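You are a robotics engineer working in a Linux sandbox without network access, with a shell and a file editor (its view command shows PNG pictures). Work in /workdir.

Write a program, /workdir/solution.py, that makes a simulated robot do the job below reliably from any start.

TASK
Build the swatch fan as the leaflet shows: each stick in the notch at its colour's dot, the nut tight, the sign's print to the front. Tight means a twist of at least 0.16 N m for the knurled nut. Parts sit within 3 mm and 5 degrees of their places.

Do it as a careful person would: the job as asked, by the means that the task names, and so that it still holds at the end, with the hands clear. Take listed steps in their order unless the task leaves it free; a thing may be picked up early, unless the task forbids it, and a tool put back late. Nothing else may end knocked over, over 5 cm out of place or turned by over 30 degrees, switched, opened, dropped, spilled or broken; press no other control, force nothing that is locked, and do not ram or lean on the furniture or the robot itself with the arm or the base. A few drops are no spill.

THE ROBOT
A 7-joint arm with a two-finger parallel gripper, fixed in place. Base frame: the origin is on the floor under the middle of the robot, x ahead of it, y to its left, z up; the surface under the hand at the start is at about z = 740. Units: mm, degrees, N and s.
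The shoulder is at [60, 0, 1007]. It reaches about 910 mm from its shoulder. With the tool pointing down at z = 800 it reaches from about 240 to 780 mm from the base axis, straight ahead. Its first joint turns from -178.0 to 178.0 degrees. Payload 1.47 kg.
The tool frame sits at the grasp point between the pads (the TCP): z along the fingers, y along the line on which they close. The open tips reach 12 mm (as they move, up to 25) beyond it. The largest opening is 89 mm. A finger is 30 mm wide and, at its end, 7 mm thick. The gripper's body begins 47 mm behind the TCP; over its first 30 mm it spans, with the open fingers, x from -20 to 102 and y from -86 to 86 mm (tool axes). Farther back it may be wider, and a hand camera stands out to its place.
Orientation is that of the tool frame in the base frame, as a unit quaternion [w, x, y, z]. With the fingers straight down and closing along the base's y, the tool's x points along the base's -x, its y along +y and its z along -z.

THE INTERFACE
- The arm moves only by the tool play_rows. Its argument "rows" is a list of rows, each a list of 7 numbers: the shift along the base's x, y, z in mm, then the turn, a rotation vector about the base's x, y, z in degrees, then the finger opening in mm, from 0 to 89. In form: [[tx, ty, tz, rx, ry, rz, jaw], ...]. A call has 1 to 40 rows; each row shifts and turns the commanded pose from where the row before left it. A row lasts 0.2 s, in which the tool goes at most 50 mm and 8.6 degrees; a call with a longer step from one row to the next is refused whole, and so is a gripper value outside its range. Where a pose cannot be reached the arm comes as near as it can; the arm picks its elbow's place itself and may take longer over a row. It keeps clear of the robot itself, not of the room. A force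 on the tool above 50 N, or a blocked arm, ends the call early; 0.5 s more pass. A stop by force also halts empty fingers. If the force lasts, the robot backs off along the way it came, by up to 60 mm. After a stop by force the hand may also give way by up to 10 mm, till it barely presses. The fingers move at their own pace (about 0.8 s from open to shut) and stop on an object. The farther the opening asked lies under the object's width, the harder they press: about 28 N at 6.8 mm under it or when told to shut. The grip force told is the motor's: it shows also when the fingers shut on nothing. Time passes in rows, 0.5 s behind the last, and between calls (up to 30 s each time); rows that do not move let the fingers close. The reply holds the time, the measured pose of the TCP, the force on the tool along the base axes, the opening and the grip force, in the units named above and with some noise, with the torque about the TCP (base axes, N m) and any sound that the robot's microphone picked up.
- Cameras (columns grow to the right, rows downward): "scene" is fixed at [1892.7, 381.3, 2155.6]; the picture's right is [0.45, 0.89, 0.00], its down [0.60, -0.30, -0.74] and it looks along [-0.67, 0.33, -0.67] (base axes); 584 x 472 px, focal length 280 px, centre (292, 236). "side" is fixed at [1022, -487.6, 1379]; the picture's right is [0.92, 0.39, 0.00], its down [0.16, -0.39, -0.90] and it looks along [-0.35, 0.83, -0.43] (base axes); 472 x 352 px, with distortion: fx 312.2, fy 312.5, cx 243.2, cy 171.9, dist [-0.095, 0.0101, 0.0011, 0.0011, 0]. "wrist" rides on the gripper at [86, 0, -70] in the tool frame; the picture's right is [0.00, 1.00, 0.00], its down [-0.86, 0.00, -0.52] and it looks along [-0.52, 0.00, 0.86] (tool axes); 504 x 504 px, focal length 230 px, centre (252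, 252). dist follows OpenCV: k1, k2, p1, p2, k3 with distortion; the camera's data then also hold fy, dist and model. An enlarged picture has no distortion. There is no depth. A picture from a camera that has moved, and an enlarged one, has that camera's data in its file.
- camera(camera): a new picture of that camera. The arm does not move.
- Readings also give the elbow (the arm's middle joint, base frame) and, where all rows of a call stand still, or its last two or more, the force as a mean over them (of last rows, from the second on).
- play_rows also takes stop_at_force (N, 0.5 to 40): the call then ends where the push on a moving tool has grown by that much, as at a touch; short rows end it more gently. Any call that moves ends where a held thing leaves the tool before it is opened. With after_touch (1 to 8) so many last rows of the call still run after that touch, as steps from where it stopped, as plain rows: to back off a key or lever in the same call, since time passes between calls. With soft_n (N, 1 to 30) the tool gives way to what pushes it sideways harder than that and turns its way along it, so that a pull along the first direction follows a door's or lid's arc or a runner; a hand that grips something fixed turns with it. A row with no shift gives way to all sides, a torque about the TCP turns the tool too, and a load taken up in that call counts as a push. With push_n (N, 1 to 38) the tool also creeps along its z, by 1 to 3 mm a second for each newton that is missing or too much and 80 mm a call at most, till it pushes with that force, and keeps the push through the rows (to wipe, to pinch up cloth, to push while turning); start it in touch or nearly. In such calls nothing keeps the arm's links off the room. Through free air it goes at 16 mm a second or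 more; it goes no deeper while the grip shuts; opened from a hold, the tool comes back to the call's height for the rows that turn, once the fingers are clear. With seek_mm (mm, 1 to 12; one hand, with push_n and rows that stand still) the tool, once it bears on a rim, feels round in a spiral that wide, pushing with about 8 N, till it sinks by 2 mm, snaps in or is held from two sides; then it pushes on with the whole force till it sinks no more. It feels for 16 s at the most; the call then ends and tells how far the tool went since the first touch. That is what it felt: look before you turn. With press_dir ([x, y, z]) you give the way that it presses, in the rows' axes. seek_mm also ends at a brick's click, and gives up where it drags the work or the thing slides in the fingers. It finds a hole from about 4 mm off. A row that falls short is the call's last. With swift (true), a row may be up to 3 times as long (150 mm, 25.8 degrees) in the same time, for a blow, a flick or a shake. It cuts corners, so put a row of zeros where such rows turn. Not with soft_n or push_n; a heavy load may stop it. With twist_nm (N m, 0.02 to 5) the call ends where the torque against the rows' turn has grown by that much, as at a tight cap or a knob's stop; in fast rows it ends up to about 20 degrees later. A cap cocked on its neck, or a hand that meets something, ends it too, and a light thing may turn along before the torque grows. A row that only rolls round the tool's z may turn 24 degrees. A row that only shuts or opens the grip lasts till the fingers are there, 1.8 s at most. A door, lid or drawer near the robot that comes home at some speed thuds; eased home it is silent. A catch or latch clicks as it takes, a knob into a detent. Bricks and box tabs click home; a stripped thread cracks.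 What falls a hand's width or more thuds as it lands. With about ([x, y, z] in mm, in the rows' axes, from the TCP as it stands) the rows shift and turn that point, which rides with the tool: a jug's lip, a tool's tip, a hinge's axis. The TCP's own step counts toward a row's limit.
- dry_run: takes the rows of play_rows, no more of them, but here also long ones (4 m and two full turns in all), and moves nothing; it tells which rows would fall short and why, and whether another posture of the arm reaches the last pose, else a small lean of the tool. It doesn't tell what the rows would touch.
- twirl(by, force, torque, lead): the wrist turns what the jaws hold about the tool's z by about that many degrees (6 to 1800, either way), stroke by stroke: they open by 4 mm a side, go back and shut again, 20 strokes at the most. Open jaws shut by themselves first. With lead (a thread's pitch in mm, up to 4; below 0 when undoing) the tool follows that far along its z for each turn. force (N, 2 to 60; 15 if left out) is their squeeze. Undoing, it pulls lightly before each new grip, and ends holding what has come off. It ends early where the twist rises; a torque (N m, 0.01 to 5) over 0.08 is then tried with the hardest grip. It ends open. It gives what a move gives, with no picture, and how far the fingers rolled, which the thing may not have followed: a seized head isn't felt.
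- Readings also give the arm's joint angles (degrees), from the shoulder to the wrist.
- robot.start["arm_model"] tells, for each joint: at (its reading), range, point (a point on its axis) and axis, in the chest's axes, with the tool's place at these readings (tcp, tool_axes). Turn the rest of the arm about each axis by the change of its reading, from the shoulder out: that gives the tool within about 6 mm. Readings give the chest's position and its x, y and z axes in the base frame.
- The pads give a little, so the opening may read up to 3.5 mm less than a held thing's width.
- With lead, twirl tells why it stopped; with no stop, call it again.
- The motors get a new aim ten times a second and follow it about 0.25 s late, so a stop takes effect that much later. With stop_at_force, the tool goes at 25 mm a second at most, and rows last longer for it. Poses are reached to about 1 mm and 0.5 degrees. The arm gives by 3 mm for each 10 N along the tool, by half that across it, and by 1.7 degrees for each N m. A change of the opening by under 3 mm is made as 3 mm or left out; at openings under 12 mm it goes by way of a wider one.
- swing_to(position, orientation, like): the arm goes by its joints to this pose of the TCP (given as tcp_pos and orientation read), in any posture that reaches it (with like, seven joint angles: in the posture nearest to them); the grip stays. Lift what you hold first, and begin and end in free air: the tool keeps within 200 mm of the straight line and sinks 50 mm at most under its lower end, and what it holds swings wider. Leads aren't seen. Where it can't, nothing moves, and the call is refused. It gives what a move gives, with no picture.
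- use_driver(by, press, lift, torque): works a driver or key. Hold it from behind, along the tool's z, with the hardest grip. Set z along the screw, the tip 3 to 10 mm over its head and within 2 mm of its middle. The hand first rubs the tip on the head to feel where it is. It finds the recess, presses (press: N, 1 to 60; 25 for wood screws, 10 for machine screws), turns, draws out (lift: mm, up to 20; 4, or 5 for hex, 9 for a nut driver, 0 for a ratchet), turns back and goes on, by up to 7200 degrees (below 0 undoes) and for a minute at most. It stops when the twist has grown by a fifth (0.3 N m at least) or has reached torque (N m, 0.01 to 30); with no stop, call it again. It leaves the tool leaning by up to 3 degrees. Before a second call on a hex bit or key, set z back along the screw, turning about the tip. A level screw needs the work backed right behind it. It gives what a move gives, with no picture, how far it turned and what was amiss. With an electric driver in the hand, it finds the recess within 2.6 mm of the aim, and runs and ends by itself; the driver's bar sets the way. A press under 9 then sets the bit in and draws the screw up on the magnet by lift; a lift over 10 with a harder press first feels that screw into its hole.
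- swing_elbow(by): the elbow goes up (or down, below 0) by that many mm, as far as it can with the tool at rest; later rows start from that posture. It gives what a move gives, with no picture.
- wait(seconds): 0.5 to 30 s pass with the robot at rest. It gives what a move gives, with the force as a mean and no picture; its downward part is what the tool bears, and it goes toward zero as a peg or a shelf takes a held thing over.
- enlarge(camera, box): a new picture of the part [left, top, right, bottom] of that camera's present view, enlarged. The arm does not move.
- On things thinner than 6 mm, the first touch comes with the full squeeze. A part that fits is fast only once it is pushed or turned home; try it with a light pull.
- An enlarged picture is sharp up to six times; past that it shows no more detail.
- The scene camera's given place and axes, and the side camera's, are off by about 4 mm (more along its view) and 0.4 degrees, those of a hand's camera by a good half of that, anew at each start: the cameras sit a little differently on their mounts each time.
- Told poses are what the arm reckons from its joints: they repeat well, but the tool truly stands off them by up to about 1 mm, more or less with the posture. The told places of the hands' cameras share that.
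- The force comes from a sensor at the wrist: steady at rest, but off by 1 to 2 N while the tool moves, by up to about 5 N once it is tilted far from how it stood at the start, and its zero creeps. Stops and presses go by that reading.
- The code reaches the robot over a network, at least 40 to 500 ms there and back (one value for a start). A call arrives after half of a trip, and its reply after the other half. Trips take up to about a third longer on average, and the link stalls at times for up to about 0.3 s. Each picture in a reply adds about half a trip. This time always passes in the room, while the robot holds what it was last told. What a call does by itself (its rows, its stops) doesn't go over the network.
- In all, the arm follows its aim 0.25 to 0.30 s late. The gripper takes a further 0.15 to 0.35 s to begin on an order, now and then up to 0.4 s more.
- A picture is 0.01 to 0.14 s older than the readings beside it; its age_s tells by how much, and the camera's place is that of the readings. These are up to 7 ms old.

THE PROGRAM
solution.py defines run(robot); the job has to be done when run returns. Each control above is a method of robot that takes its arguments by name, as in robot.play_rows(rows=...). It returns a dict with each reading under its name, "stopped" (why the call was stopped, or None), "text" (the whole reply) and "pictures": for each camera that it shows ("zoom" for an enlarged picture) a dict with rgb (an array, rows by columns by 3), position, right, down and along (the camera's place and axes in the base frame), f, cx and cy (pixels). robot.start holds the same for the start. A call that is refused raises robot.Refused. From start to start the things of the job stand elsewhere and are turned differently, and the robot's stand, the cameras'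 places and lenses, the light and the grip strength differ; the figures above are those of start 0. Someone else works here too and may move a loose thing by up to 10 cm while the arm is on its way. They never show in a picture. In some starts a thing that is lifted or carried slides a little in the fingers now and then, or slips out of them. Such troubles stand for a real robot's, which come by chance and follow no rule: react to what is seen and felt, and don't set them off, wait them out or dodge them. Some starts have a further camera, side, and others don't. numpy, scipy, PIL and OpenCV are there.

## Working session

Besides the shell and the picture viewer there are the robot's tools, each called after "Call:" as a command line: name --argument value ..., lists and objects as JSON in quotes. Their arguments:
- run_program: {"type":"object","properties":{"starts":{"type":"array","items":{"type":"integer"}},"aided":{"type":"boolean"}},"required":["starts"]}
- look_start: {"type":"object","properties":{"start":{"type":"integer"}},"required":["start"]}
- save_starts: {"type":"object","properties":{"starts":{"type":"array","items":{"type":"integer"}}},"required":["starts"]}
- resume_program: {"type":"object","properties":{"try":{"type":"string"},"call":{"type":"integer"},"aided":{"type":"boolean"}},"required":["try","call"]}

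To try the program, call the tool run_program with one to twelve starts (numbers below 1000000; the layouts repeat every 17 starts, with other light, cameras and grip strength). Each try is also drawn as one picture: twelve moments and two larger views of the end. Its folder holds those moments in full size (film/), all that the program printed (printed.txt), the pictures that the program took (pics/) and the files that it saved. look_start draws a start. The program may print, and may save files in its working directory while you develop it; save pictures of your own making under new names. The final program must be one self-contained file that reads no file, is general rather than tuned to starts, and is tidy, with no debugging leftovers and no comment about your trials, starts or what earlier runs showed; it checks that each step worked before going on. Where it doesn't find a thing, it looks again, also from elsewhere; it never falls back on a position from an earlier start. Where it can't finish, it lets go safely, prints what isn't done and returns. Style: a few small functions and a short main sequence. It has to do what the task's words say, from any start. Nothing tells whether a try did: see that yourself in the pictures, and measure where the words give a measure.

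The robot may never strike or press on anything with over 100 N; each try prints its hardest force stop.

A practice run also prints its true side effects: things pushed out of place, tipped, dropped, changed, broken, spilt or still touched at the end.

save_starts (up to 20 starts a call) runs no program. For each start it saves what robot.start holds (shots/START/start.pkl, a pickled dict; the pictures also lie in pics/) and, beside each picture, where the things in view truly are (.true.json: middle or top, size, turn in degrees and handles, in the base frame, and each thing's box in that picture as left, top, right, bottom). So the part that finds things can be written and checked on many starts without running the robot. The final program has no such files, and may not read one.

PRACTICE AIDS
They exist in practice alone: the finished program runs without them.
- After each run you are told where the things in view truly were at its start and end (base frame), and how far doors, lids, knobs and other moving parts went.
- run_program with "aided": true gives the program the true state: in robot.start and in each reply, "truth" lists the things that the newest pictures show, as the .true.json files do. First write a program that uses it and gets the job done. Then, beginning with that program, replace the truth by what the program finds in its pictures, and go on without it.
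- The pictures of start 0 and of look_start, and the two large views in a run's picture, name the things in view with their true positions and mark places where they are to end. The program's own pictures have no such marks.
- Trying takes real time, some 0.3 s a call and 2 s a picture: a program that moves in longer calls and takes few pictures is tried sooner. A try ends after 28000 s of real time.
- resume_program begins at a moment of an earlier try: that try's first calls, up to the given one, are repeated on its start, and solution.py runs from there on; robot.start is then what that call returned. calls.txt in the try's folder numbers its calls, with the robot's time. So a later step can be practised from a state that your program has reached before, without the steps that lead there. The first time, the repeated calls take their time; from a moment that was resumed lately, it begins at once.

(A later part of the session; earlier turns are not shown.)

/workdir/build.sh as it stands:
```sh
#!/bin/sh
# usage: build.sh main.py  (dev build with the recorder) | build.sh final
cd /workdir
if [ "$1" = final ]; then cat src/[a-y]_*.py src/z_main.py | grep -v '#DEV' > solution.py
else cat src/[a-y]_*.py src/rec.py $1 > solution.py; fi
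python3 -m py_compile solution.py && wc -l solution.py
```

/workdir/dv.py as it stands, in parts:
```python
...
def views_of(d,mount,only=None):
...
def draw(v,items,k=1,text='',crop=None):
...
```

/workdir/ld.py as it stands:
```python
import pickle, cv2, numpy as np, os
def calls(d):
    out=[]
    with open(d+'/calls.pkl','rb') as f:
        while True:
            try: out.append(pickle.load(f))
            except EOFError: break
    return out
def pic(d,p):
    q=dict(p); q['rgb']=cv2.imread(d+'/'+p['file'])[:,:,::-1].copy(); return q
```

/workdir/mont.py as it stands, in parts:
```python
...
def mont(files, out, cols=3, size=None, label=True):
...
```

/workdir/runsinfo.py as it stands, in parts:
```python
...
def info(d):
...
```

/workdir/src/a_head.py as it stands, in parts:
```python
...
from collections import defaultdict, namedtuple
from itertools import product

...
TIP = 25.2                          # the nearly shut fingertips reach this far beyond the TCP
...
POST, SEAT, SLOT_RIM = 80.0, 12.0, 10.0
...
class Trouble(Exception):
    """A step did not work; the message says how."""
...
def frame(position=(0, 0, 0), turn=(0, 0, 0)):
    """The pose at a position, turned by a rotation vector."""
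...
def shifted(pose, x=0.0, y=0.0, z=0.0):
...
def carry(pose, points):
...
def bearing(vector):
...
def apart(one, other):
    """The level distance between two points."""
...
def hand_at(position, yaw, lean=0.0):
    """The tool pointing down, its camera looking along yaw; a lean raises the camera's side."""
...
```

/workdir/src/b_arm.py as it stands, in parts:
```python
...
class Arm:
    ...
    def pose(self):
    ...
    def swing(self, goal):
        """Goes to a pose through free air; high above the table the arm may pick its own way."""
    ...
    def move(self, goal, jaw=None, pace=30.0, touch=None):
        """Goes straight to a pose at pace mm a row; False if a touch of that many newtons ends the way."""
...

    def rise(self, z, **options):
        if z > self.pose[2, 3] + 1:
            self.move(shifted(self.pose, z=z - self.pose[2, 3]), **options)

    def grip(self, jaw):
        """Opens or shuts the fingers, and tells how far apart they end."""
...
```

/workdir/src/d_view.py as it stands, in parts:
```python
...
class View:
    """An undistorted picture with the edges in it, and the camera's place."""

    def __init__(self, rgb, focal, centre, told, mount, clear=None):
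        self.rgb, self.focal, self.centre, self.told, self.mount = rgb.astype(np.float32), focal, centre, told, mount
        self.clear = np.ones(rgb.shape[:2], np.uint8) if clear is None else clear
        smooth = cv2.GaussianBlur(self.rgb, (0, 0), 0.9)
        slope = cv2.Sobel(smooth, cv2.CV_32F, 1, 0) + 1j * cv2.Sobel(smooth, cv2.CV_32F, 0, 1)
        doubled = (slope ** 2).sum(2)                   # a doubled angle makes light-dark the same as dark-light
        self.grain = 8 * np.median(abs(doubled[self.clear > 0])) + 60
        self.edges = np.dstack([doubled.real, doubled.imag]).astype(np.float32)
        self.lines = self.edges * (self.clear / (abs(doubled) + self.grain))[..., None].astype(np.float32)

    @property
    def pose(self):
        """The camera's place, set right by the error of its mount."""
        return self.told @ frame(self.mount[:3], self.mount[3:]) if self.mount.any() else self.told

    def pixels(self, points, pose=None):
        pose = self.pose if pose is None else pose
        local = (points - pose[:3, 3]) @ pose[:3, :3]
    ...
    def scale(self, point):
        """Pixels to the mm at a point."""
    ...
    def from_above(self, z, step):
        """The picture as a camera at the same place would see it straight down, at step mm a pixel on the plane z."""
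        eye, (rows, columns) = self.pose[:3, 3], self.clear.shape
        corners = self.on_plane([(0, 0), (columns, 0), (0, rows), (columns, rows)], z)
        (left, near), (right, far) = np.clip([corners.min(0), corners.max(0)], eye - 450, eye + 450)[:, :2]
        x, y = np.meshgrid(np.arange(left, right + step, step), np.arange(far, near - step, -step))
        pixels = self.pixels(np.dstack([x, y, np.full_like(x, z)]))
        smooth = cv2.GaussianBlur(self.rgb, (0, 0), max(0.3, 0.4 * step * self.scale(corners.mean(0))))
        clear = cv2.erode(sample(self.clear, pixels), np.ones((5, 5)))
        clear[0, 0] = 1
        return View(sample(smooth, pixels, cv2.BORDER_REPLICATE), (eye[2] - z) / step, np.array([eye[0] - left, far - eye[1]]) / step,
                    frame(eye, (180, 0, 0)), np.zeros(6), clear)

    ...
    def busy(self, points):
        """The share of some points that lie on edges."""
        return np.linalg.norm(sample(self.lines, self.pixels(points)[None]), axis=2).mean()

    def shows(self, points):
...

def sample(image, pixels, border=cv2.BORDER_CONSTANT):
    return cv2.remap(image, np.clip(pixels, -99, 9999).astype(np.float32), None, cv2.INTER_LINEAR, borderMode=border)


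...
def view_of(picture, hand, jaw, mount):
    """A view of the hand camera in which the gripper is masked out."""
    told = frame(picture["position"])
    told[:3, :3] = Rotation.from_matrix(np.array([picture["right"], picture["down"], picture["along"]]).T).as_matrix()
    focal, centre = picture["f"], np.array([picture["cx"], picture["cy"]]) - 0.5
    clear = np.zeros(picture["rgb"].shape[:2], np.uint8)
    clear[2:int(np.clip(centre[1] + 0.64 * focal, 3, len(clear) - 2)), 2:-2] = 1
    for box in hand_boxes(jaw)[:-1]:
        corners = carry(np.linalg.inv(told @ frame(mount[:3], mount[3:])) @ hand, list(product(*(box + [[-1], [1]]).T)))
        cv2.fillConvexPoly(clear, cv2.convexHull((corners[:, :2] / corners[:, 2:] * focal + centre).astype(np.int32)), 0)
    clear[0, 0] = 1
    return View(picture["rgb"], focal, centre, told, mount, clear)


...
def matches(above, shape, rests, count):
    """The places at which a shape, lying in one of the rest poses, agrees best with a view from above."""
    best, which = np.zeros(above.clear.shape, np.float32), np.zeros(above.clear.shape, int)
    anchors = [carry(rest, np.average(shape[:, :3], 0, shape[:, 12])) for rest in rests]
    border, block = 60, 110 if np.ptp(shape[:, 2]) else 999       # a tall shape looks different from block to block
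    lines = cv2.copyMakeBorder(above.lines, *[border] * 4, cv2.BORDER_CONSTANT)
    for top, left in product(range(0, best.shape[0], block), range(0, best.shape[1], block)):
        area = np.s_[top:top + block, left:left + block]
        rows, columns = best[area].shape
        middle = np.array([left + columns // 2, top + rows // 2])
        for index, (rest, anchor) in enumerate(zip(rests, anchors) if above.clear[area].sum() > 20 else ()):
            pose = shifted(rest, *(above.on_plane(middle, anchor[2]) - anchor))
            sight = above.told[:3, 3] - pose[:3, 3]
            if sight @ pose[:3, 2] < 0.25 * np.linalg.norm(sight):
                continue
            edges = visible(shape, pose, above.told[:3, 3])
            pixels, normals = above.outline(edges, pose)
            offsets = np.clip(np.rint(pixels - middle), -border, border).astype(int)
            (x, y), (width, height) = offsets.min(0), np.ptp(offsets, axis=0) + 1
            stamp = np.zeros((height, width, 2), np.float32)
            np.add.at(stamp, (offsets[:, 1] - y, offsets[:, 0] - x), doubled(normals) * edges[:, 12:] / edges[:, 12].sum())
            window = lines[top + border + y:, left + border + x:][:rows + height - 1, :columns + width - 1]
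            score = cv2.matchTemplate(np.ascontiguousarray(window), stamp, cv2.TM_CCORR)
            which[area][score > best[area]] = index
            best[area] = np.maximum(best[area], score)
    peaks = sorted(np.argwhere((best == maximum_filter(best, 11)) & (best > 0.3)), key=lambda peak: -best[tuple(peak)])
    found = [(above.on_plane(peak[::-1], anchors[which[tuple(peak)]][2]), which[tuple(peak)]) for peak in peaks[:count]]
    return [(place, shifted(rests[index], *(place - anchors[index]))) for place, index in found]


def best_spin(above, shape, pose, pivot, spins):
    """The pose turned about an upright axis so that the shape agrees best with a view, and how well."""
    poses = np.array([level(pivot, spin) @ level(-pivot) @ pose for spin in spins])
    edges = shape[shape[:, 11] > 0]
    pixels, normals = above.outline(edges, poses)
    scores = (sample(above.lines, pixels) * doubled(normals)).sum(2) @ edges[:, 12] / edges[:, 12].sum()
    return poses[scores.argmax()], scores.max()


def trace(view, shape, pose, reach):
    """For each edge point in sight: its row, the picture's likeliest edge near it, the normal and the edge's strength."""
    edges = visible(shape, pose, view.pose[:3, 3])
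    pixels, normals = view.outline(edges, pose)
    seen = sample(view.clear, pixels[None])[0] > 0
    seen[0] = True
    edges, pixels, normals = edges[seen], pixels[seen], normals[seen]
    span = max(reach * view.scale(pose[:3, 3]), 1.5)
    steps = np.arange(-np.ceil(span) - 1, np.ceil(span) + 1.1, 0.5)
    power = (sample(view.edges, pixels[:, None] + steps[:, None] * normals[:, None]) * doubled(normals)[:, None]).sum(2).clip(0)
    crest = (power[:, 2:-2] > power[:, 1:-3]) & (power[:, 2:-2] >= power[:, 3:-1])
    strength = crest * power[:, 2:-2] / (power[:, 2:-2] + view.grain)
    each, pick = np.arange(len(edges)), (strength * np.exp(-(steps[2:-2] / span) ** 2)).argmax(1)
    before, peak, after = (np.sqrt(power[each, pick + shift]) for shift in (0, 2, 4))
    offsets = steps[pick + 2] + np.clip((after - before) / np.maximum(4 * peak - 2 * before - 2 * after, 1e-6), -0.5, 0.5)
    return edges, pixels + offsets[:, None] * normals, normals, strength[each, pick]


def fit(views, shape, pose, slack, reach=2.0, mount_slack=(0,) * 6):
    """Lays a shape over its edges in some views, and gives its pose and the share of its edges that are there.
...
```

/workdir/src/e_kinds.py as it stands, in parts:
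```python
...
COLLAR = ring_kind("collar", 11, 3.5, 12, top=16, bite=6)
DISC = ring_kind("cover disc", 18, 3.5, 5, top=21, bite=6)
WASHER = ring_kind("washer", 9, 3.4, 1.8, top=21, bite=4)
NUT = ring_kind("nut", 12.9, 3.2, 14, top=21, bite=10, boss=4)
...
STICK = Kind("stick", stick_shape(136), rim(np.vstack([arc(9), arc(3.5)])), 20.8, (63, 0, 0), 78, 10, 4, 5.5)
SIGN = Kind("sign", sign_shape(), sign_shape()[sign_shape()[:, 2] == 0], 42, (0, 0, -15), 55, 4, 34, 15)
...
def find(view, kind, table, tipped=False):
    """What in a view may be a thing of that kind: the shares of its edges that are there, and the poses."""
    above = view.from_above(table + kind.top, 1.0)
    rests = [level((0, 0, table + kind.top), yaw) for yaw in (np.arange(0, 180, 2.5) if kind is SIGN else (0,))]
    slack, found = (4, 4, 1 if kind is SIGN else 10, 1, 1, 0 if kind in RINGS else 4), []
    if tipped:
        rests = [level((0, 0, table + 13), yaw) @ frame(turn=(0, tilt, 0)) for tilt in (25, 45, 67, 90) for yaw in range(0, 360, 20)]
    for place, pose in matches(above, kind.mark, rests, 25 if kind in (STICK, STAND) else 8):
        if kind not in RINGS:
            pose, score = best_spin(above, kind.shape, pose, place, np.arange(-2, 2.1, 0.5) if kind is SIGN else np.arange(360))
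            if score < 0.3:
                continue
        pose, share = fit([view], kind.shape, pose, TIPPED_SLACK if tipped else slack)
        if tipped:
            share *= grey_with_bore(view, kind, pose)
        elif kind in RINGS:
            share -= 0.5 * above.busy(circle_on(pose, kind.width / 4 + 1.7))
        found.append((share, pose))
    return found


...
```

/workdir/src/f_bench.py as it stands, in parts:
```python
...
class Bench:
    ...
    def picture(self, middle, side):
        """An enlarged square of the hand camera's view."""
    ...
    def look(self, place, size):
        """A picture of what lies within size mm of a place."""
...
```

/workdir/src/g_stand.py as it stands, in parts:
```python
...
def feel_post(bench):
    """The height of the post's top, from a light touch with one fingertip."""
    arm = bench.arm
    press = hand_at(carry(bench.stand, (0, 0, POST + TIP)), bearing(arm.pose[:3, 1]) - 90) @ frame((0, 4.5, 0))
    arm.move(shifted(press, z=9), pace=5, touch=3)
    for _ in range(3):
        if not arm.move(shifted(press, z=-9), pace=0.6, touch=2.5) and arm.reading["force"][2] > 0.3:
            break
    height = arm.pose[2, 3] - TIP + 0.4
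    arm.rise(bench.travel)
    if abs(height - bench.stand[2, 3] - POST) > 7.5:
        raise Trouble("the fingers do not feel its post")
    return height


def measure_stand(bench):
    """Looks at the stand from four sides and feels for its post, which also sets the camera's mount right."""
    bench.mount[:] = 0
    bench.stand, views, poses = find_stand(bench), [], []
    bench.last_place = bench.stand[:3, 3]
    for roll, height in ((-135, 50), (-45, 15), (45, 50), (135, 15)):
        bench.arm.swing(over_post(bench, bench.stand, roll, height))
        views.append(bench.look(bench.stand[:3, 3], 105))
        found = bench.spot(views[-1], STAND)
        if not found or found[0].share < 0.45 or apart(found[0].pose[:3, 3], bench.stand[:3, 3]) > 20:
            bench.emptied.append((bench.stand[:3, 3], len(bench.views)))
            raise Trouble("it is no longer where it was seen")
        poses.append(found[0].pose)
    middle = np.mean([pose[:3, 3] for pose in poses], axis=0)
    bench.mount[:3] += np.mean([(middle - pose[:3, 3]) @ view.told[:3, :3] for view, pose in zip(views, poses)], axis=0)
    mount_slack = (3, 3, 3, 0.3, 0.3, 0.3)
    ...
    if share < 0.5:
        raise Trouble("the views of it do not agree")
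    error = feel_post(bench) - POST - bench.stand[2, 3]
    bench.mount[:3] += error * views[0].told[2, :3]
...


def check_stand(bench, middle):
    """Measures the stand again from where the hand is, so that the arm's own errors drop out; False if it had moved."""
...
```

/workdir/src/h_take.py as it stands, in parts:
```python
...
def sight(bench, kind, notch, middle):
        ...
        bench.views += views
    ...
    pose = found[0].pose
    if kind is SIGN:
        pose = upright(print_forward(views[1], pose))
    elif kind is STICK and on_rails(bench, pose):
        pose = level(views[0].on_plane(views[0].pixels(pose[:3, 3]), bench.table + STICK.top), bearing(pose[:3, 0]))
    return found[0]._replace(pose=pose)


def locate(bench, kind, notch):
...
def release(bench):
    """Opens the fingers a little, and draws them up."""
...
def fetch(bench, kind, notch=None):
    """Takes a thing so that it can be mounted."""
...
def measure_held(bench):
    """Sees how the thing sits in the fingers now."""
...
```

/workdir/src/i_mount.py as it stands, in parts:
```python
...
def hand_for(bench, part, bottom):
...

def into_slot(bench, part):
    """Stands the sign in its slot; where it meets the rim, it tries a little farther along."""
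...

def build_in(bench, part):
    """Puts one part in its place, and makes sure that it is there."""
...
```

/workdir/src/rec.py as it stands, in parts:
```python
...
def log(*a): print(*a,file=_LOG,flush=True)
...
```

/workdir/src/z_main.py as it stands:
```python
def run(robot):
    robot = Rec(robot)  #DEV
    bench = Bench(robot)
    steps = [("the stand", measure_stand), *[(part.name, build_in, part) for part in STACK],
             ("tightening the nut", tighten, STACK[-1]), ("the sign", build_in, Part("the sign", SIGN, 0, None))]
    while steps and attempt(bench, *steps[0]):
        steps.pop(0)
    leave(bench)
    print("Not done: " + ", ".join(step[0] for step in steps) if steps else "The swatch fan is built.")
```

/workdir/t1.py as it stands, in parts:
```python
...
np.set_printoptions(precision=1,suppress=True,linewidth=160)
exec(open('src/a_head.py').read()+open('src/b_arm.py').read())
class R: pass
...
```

View /workdir/v/a.png

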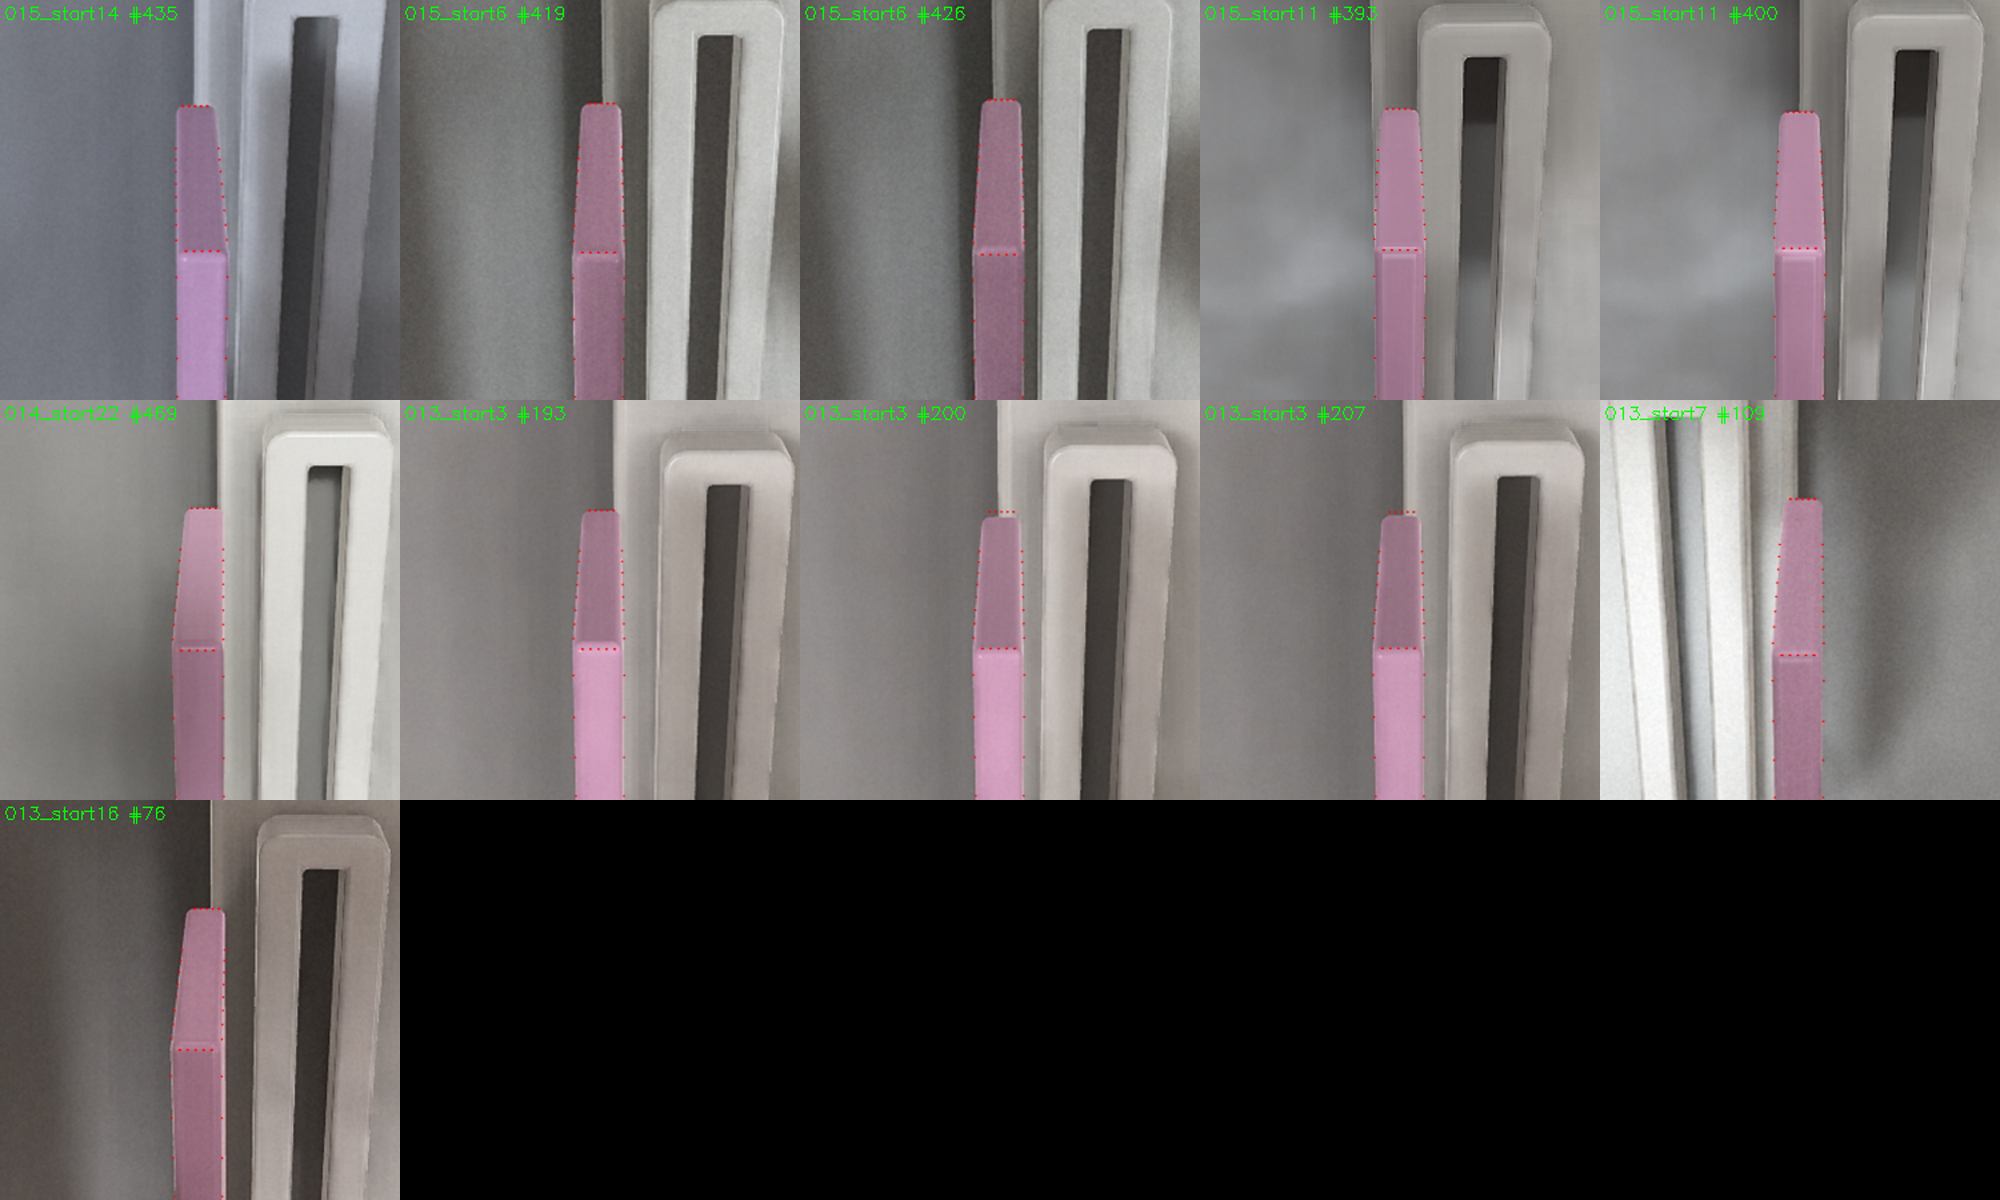

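```bash
cd /workdir && cat > t22.py <<'E'
from dv import *
from runsinfo import info
ims=[]
for d,w in (('015_start25',(254,453,758)),('015_start1',(260,399,758))):
    st,yaw,mount,pics=info(d); w=np.array(w,float)
    vs=views_of('runs/'+d,mount)
    c=[]
    for n,v in vs.items():
        if v.shows(w) and v.pixels(w).min()>30 and v.pixels(w).max()<470:
            s=v.pose[:3,3]-w; c.append((v.scale(w)*np.hypot(*s[:2])/np.linalg.norm(s),n))
    for _,n in sorted(c)[::-1][:10:2]: ims.append(draw(vs[n],[],3,f'{n}',(w,24)))
mont(ims,'v/a.png',5)
E
python t22.py
```

```text
(no output)
```

View /workdir/v/a.png

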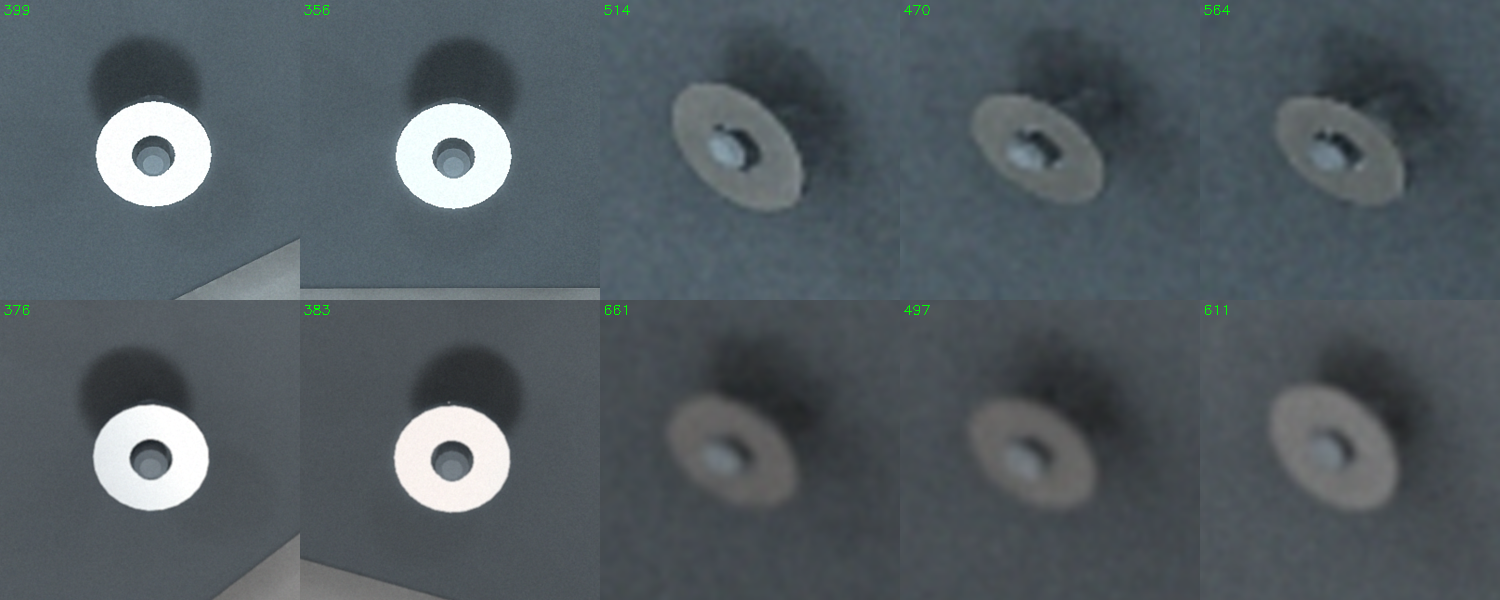

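```bash
cd /workdir && rm -rf src_old2 && cp -r src src_old2 && python - <<'E'
import re
def sub(f,a,b):
    s=open('src/'+f).read(); assert s.count(a)==1,(f,a,s.count(a)); open('src/'+f,'w').write(s.replace(a,b))
sub('a_head.py','from itertools import product','from functools import lru_cache\nfrom itertools import product')
sub('d_view.py','''    """An undistorted picture with the edges in it, and the camera's place."""

    def __init__(self, rgb, focal, centre, told, mount, clear=None):
        self.rgb, self.focal, self.centre, self.told, self.mount = rgb.astype(np.float32), focal, centre, told, mount
        self.clear = np.ones(rgb.shape[:2], np.uint8) if clear is None else clear
        smooth = cv2.GaussianBlur(self.rgb, (0, 0), 0.9)
        slope = cv2.Sobel(smooth, cv2.CV_32F, 1, 0) + 1j * cv2.Sobel(smooth, cv2.CV_32F, 0, 1)
        doubled = (slope ** 2).sum(2)                   # a doubled angle makes light-dark the same as dark-light
        self.grain = 8 * np.median(abs(doubled[self.clear > 0])) + 60
        self.edges = np.dstack([doubled.real, doubled.imag]).astype(np.float32)
        self.lines = self.edges * (self.clear / (abs(doubled) + self.grain))[..., None].astype(np.float32)
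''','''    """An undistorted picture, the part of it that is clear of the gripper, and the camera's place."""

    def __init__(self, rgb, focal, centre, told, mount, clear):
        self.rgb, self.focal, self.centre, self.told, self.mount, self.clear = rgb, focal, centre, told, mount, clear
''')
sub('d_view.py','smooth = cv2.GaussianBlur(self.rgb, (0, 0), max(','smooth = cv2.GaussianBlur(np.float32(self.rgb), (0, 0), max(')
sub('d_view.py','np.linalg.norm(sample(self.lines, self','np.linalg.norm(sample(edges_in(self).lines, self')
sub('d_view.py','''def sample(image,''','''Edges = namedtuple("Edges", "power lines grain")        # lines: the power scaled to at most 1; grain: that of the noise


@lru_cache(maxsize=8)
def edges_in(view):
    """The slopes of a picture at doubled angles, which makes light-dark the same as dark-light."""
    smooth = cv2.GaussianBlur(np.float32(view.rgb), (0, 0), 0.9)
    square = ((cv2.Sobel(smooth, cv2.CV_32F, 1, 0) + 1j * cv2.Sobel(smooth, cv2.CV_32F, 0, 1)) ** 2).sum(2)
    power, grain = np.float32(np.dstack([square.real, square.imag])), 8 * np.median(abs(square[view.clear > 0])) + 60
    return Edges(power, power * np.float32(view.clear / (abs(square) + grain))[..., None], grain)


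def sample(image,''')
sub('d_view.py','cv2.copyMakeBorder(above.lines,','cv2.copyMakeBorder(edges_in(above).lines,')
sub('d_view.py','(sample(above.lines, pixels)','(sample(edges_in(above).lines, pixels)')
sub('d_view.py','(sample(view.edges, pixels','(sample(edges_in(view).power, pixels')
sub('d_view.py','+ view.grain)','+ edges_in(view).grain)')
sub('d_view.py','return View(picture["rgb"], focal','return View(np.ascontiguousarray(picture["rgb"], np.uint8), focal')
sub('e_kinds.py','0.5 * above.busy(circle_on','0.5 * view.busy(circle_on')
sub('e_kinds.py','9, 3.4, 1.8, top=21, bite=4','9, 3.4, 1.8, top=21, bite=6')
sub('b_arm.py','''    def rise(self, z''','''    def feel(self, pose, span):
        """Goes down to a light touch within span mm of a pose, and tells how far above the pose that is."""
        self.move(shifted(pose, z=span), pace=5, touch=3)
        for _ in range(3):
            if not self.move(shifted(pose, z=-span), pace=0.6, touch=2.5) and self.reading["force"][2] > 0.3:
                break
        return self.pose[2, 3] - pose[2, 3] + 0.4

    def rise(self, z''')
sub('g_stand.py','''    """The height of the post's top, from a light touch with one fingertip."""
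    arm = bench.arm
    press = hand_at(carry(bench.stand, (0, 0, POST + TIP)), bearing(arm.pose[:3, 1]) - 90) @ frame((0, 4.5, 0))
    arm.move(shifted(press, z=9), pace=5, touch=3)
    for _ in range(3):
        if not arm.move(shifted(press, z=-9), pace=0.6, touch=2.5) and arm.reading["force"][2] > 0.3:
            break
    height = arm.pose[2, 3] - TIP + 0.4
    arm.rise(bench.travel)
    if abs(height - bench.stand[2, 3] - POST) > 7.5:
        raise Trouble("the fingers do not feel its post")
    return height
''','''    """How much higher the post's top is than it seems, from a light touch with one fingertip."""
    arm = bench.arm
    error = arm.feel(hand_at(carry(bench.stand, (0, 0, POST + TIP)), bearing(arm.pose[:3, 1]) - 90) @ frame((0, 4.5, 0)), 9)
    arm.rise(bench.travel)
    if abs(error) > 7.5:
        raise Trouble("the fingers do not feel its post")
    return error
''')
sub('g_stand.py','error = feel_post(bench) - POST - bench.stand[2, 3]','error = feel_post(bench)')
sub('h_take.py','''    if kind is SIGN:
        view, slack = bench.look(carry(expected, (30 * np.sign(grip[0, 0]), 0, -8)), 32), (1.5, 0.7, 1.5, 0.3, 0.5, 0.3)
    else:
        view = bench.look(carry(expected, (6 if kind is STICK else 0, 0, 0)), kind.width / 2 + 18)
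        slack = (2, 1, 2, 0, 2, 0.7 if kind is STICK else 0)
    fits = [fit([view], shape, expected @ frame((x, 0, z)), slack, 1.5) for x in (0, -2, 2, -4, 4, -6, 6) for z in (0, -4)]
''','''    if kind is SIGN:                # seen end on, it does not show how deep it sits
        view = bench.look(carry(expected, (30 * np.sign(grip[0, 0]), 0, -8)), 32)
        slack, others = (1.5, 0.7, 0, 0.3, 0.3, 0.3), ((0, 0), (0.8, 0), (-0.8, 0))
    else:
        view = bench.look(carry(expected, (6 if kind is STICK else 0, 0, 0)), kind.width / 2 + 18)
        slack, others = (2, 1, 2, 0, 2, 0.7 if kind is STICK else 0), ((0, 0), (0, -4))
    fits = [fit([view], shape, expected @ frame((x, y, z)), slack, 1.5) for x in (0, -2, 2, -4, 4, -6, 6) for y, z in others]
''')
s=open('src/i_mount.py').read()
a=s.index('def into_slot'); b=s.index('def build_in')
s=s[:a]+'''def before_slot(bench, part):
    """Holds the sign a little in front of its slot, and measures the stand from there."""
    arm = bench.arm
    for _ in range(3):
        if arm.pose[2, 3] > bench.travel - 10:
            arm.swing(hand_for(bench, part, POST + 16))
        arm.move(shifted(hand_for(bench, part, SLOT_RIM + 22), *(-14 * bench.stand[:3, 1])), pace=5, touch=5)
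        if check_stand(bench, (0, -40, 0)):
            return
    raise Trouble("the slot cannot be made out")


def feel_sign(bench, part):
    """Sets the sign lightly on the slot's front wall, which tells how deep it sits in the fingers."""
    arm = bench.arm
    lower = arm.feel(shifted(hand_for(bench, part, SLOT_RIM), *(-5.5 * bench.stand[:3, 1])), 12)
    log('  feel', round(lower, 1))  #DEV
    arm.move(shifted(arm.pose, z=8), pace=4)
    if lower < -6:
        raise Trouble("it does not meet the slot's wall")
    bench.held = bench.held._replace(grip=np.linalg.inv(arm.pose) @ shifted(arm.pose @ bench.held.grip, z=-lower))


def into_slot(bench, part):
    """Stands the sign in its slot; where it meets the rim, it tries a little farther along."""
    arm = bench.arm
    fetch(bench, SIGN)
    before_slot(bench, part)
    feel_sign(bench, part)
    for along in (0, 0, 1, -1, 0, 2, -2):
        before_slot(bench, part)
        measure_held(bench)
        for bottom, pace, touch in ((SLOT_RIM + 9, 4, 5), (SLOT_RIM + 3, 2.5, 5), (-1, 1, 3)):
            arm.move(shifted(hand_for(bench, part, bottom), *(along * bench.stand[:3, 0])), pace=pace, touch=touch)
        left = arm.pose[2, 3] - hand_for(bench, part, 0)[2, 3]
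        log('  slot', round(left, 1), arm.pose[:3, 3] - hand_for(bench, part, 0)[:3, 3], arm.reading['force'], arm.reading['torque'])  #DEV
        if left < 5:
            return release(bench)
        arm.move(shifted(arm.pose, z=8), pace=4)
    raise Trouble("it does not find the slot")


'''+s[b:]
open('src/i_mount.py','w').write(s)
E
grep -n '\.lines\|\.edges\|\.grain' src/*.py | grep -v edges_in
cat > t23.py <<'E'
from dv import *
from runsinfo import info
T={'015_start1':dict(collar=(422,580),disc=(207,458),washer=(260,399)),'015_start25':dict(collar=(130,515),disc=(198,509),washer=(254,453),nut=(553,170)),
'015_start6':dict(collar=(102,465),disc=(194,467),washer=(255,415),nut=(527,100)),'015_start11':dict(collar=(138,437),disc=(133,515),washer=(186,455),nut=(509,127)),'015_start14':dict(collar=(51,643),disc=(175,542),washer=(230,485),nut=(519,177))}
for d,t in T.items():
    st,yaw,mount,pics=info(d)
    ov=pics['stand'][0][0][:-1]
    cl={k:pics['sight '+k][0][0][0] if k!='collar' or True else 0 for k in ('washer','nut','cover') if 'sight '+k in pics}
    vs=views_of('runs/'+d,mount,ov+list(cl.values()))
    for k,K in (('collar',COLLAR),('disc',DISC),('washer',WASHER),('nut',NUT)):
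        if k not in t: continue
        good=[];bad=[]
        for n in ov:
            for s,p in find(vs[n],K,st[2]-14):
                if -8<p[2,3]-740-K.height<32 and apart(p[:3,3],st)>8: (good if apart(p[:3,3],np.array(t[k]))<8 else bad).append((round(float(s),2),p[:3,3].round().tolist()))
        c=cl.get(k if k!='disc' else 'cover')
        print(d,k,[g[0] for g in sorted(good)[::-1][:3]],sorted(bad)[::-1][:2],'close',c and round(max(s for s,p in find(vs[c],K,st[2]-14)),2))
E
python t23.py
```

```text
015_start1 collar [0.71, 0.59] [(0.41, [202.0, 461.0, 755.0]), (0.37, [593.0, 98.0, 755.0])] close None
015_start1 disc [0.95, 0.94, 0.92] [(0.35, [585.0, 107.0, 761.0]), (0.29, [456.0, -24.0, 760.0])] close 0.9
015_start1 washer [0.83, 0.82, 0.68] [(0.84, [165.0, 571.0, 770.0]), (0.82, [165.0, 571.0, 769.0])] close 0.83
015_start25 collar [0.89, 0.88, 0.83] [(0.39, [596.0, 191.0, 752.0]), (0.38, [572.0, 230.0, 753.0])] close None
015_start25 disc [0.95, 0.92, 0.92] [(0.39, [456.0, -21.0, 760.0]), (0.37, [455.0, -19.0, 758.0])] close 0.9
015_start25 washer [0.86, 0.79, 0.79] [(0.91, [246.0, 526.0, 765.0]), (0.9, [214.0, 557.0, 765.0])] close 0.87
015_start25 nut [0.86, 0.85, 0.85] [(0.41, [199.0, 508.0, 762.0]), (0.4, [199.0, 509.0, 762.0])] close None
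015_start6 collar [0.96, 0.94, 0.88] [(0.42, [190.0, 471.0, 756.0]), (0.37, [529.0, 109.0, 756.0])] close None
015_start6 disc [0.95, 0.95, 0.93] [(0.36, [621.0, 404.0, 762.0]), (0.31, [470.0, 241.0, 762.0])] close 0.91
015_start6 washer [0.83, 0.83, 0.8] [(0.92, [240.0, 487.0, 765.0]), (0.92, [206.0, 517.0, 763.0])] close 0.82
015_start6 nut [0.88, 0.85, 0.84] [(0.43, [194.0, 468.0, 762.0]), (0.4, [194.0, 468.0, 763.0])] close 0.84
015_start11 collar [0.83, 0.79, 0.74] [(0.41, [656.0, 92.0, 751.0]), (0.36, [581.0, 133.0, 754.0])] close None
015_start11 disc [0.99, 0.98, 0.96] [(0.34, [923.0, -0.0, 760.0]), (0.34, [374.0, -244.0, 761.0])] close 0.94
015_start11 washer [0.91, 0.91, 0.9] [(0.92, [541.0, 161.0, 763.0]), (0.92, [184.0, 528.0, 763.0])] close 0.85
015_start11 nut [0.91, 0.9, 0.87] [(0.45, [136.0, 515.0, 762.0]), (0.37, [148.0, 434.0, 760.0])] close 0.86
015_start14 collar [0.86] [(0.38, [658.0, 120.0, 745.0]), (0.32, [662.0, 111.0, 752.0])] close None
015_start14 disc [0.97, 0.97, 0.94] [(0.39, [453.0, -19.0, 757.0]), (0.36, [454.0, -22.0, 760.0])] close 0.9
015_start14 washer [0.89, 0.79, 0.68] [(0.91, [254.0, 526.0, 764.0]), (0.9, [621.0, 144.0, 763.0])] close 0.87
015_start14 nut [0.87, 0.87, 0.86] [(0.43, [175.0, 538.0, 762.0]), (0.42, [176.0, 538.0, 762.0])] close 0.84
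```

```bash
cd /workdir && ./build.sh src/z_main.py
```

```text
1239 solution.py
```

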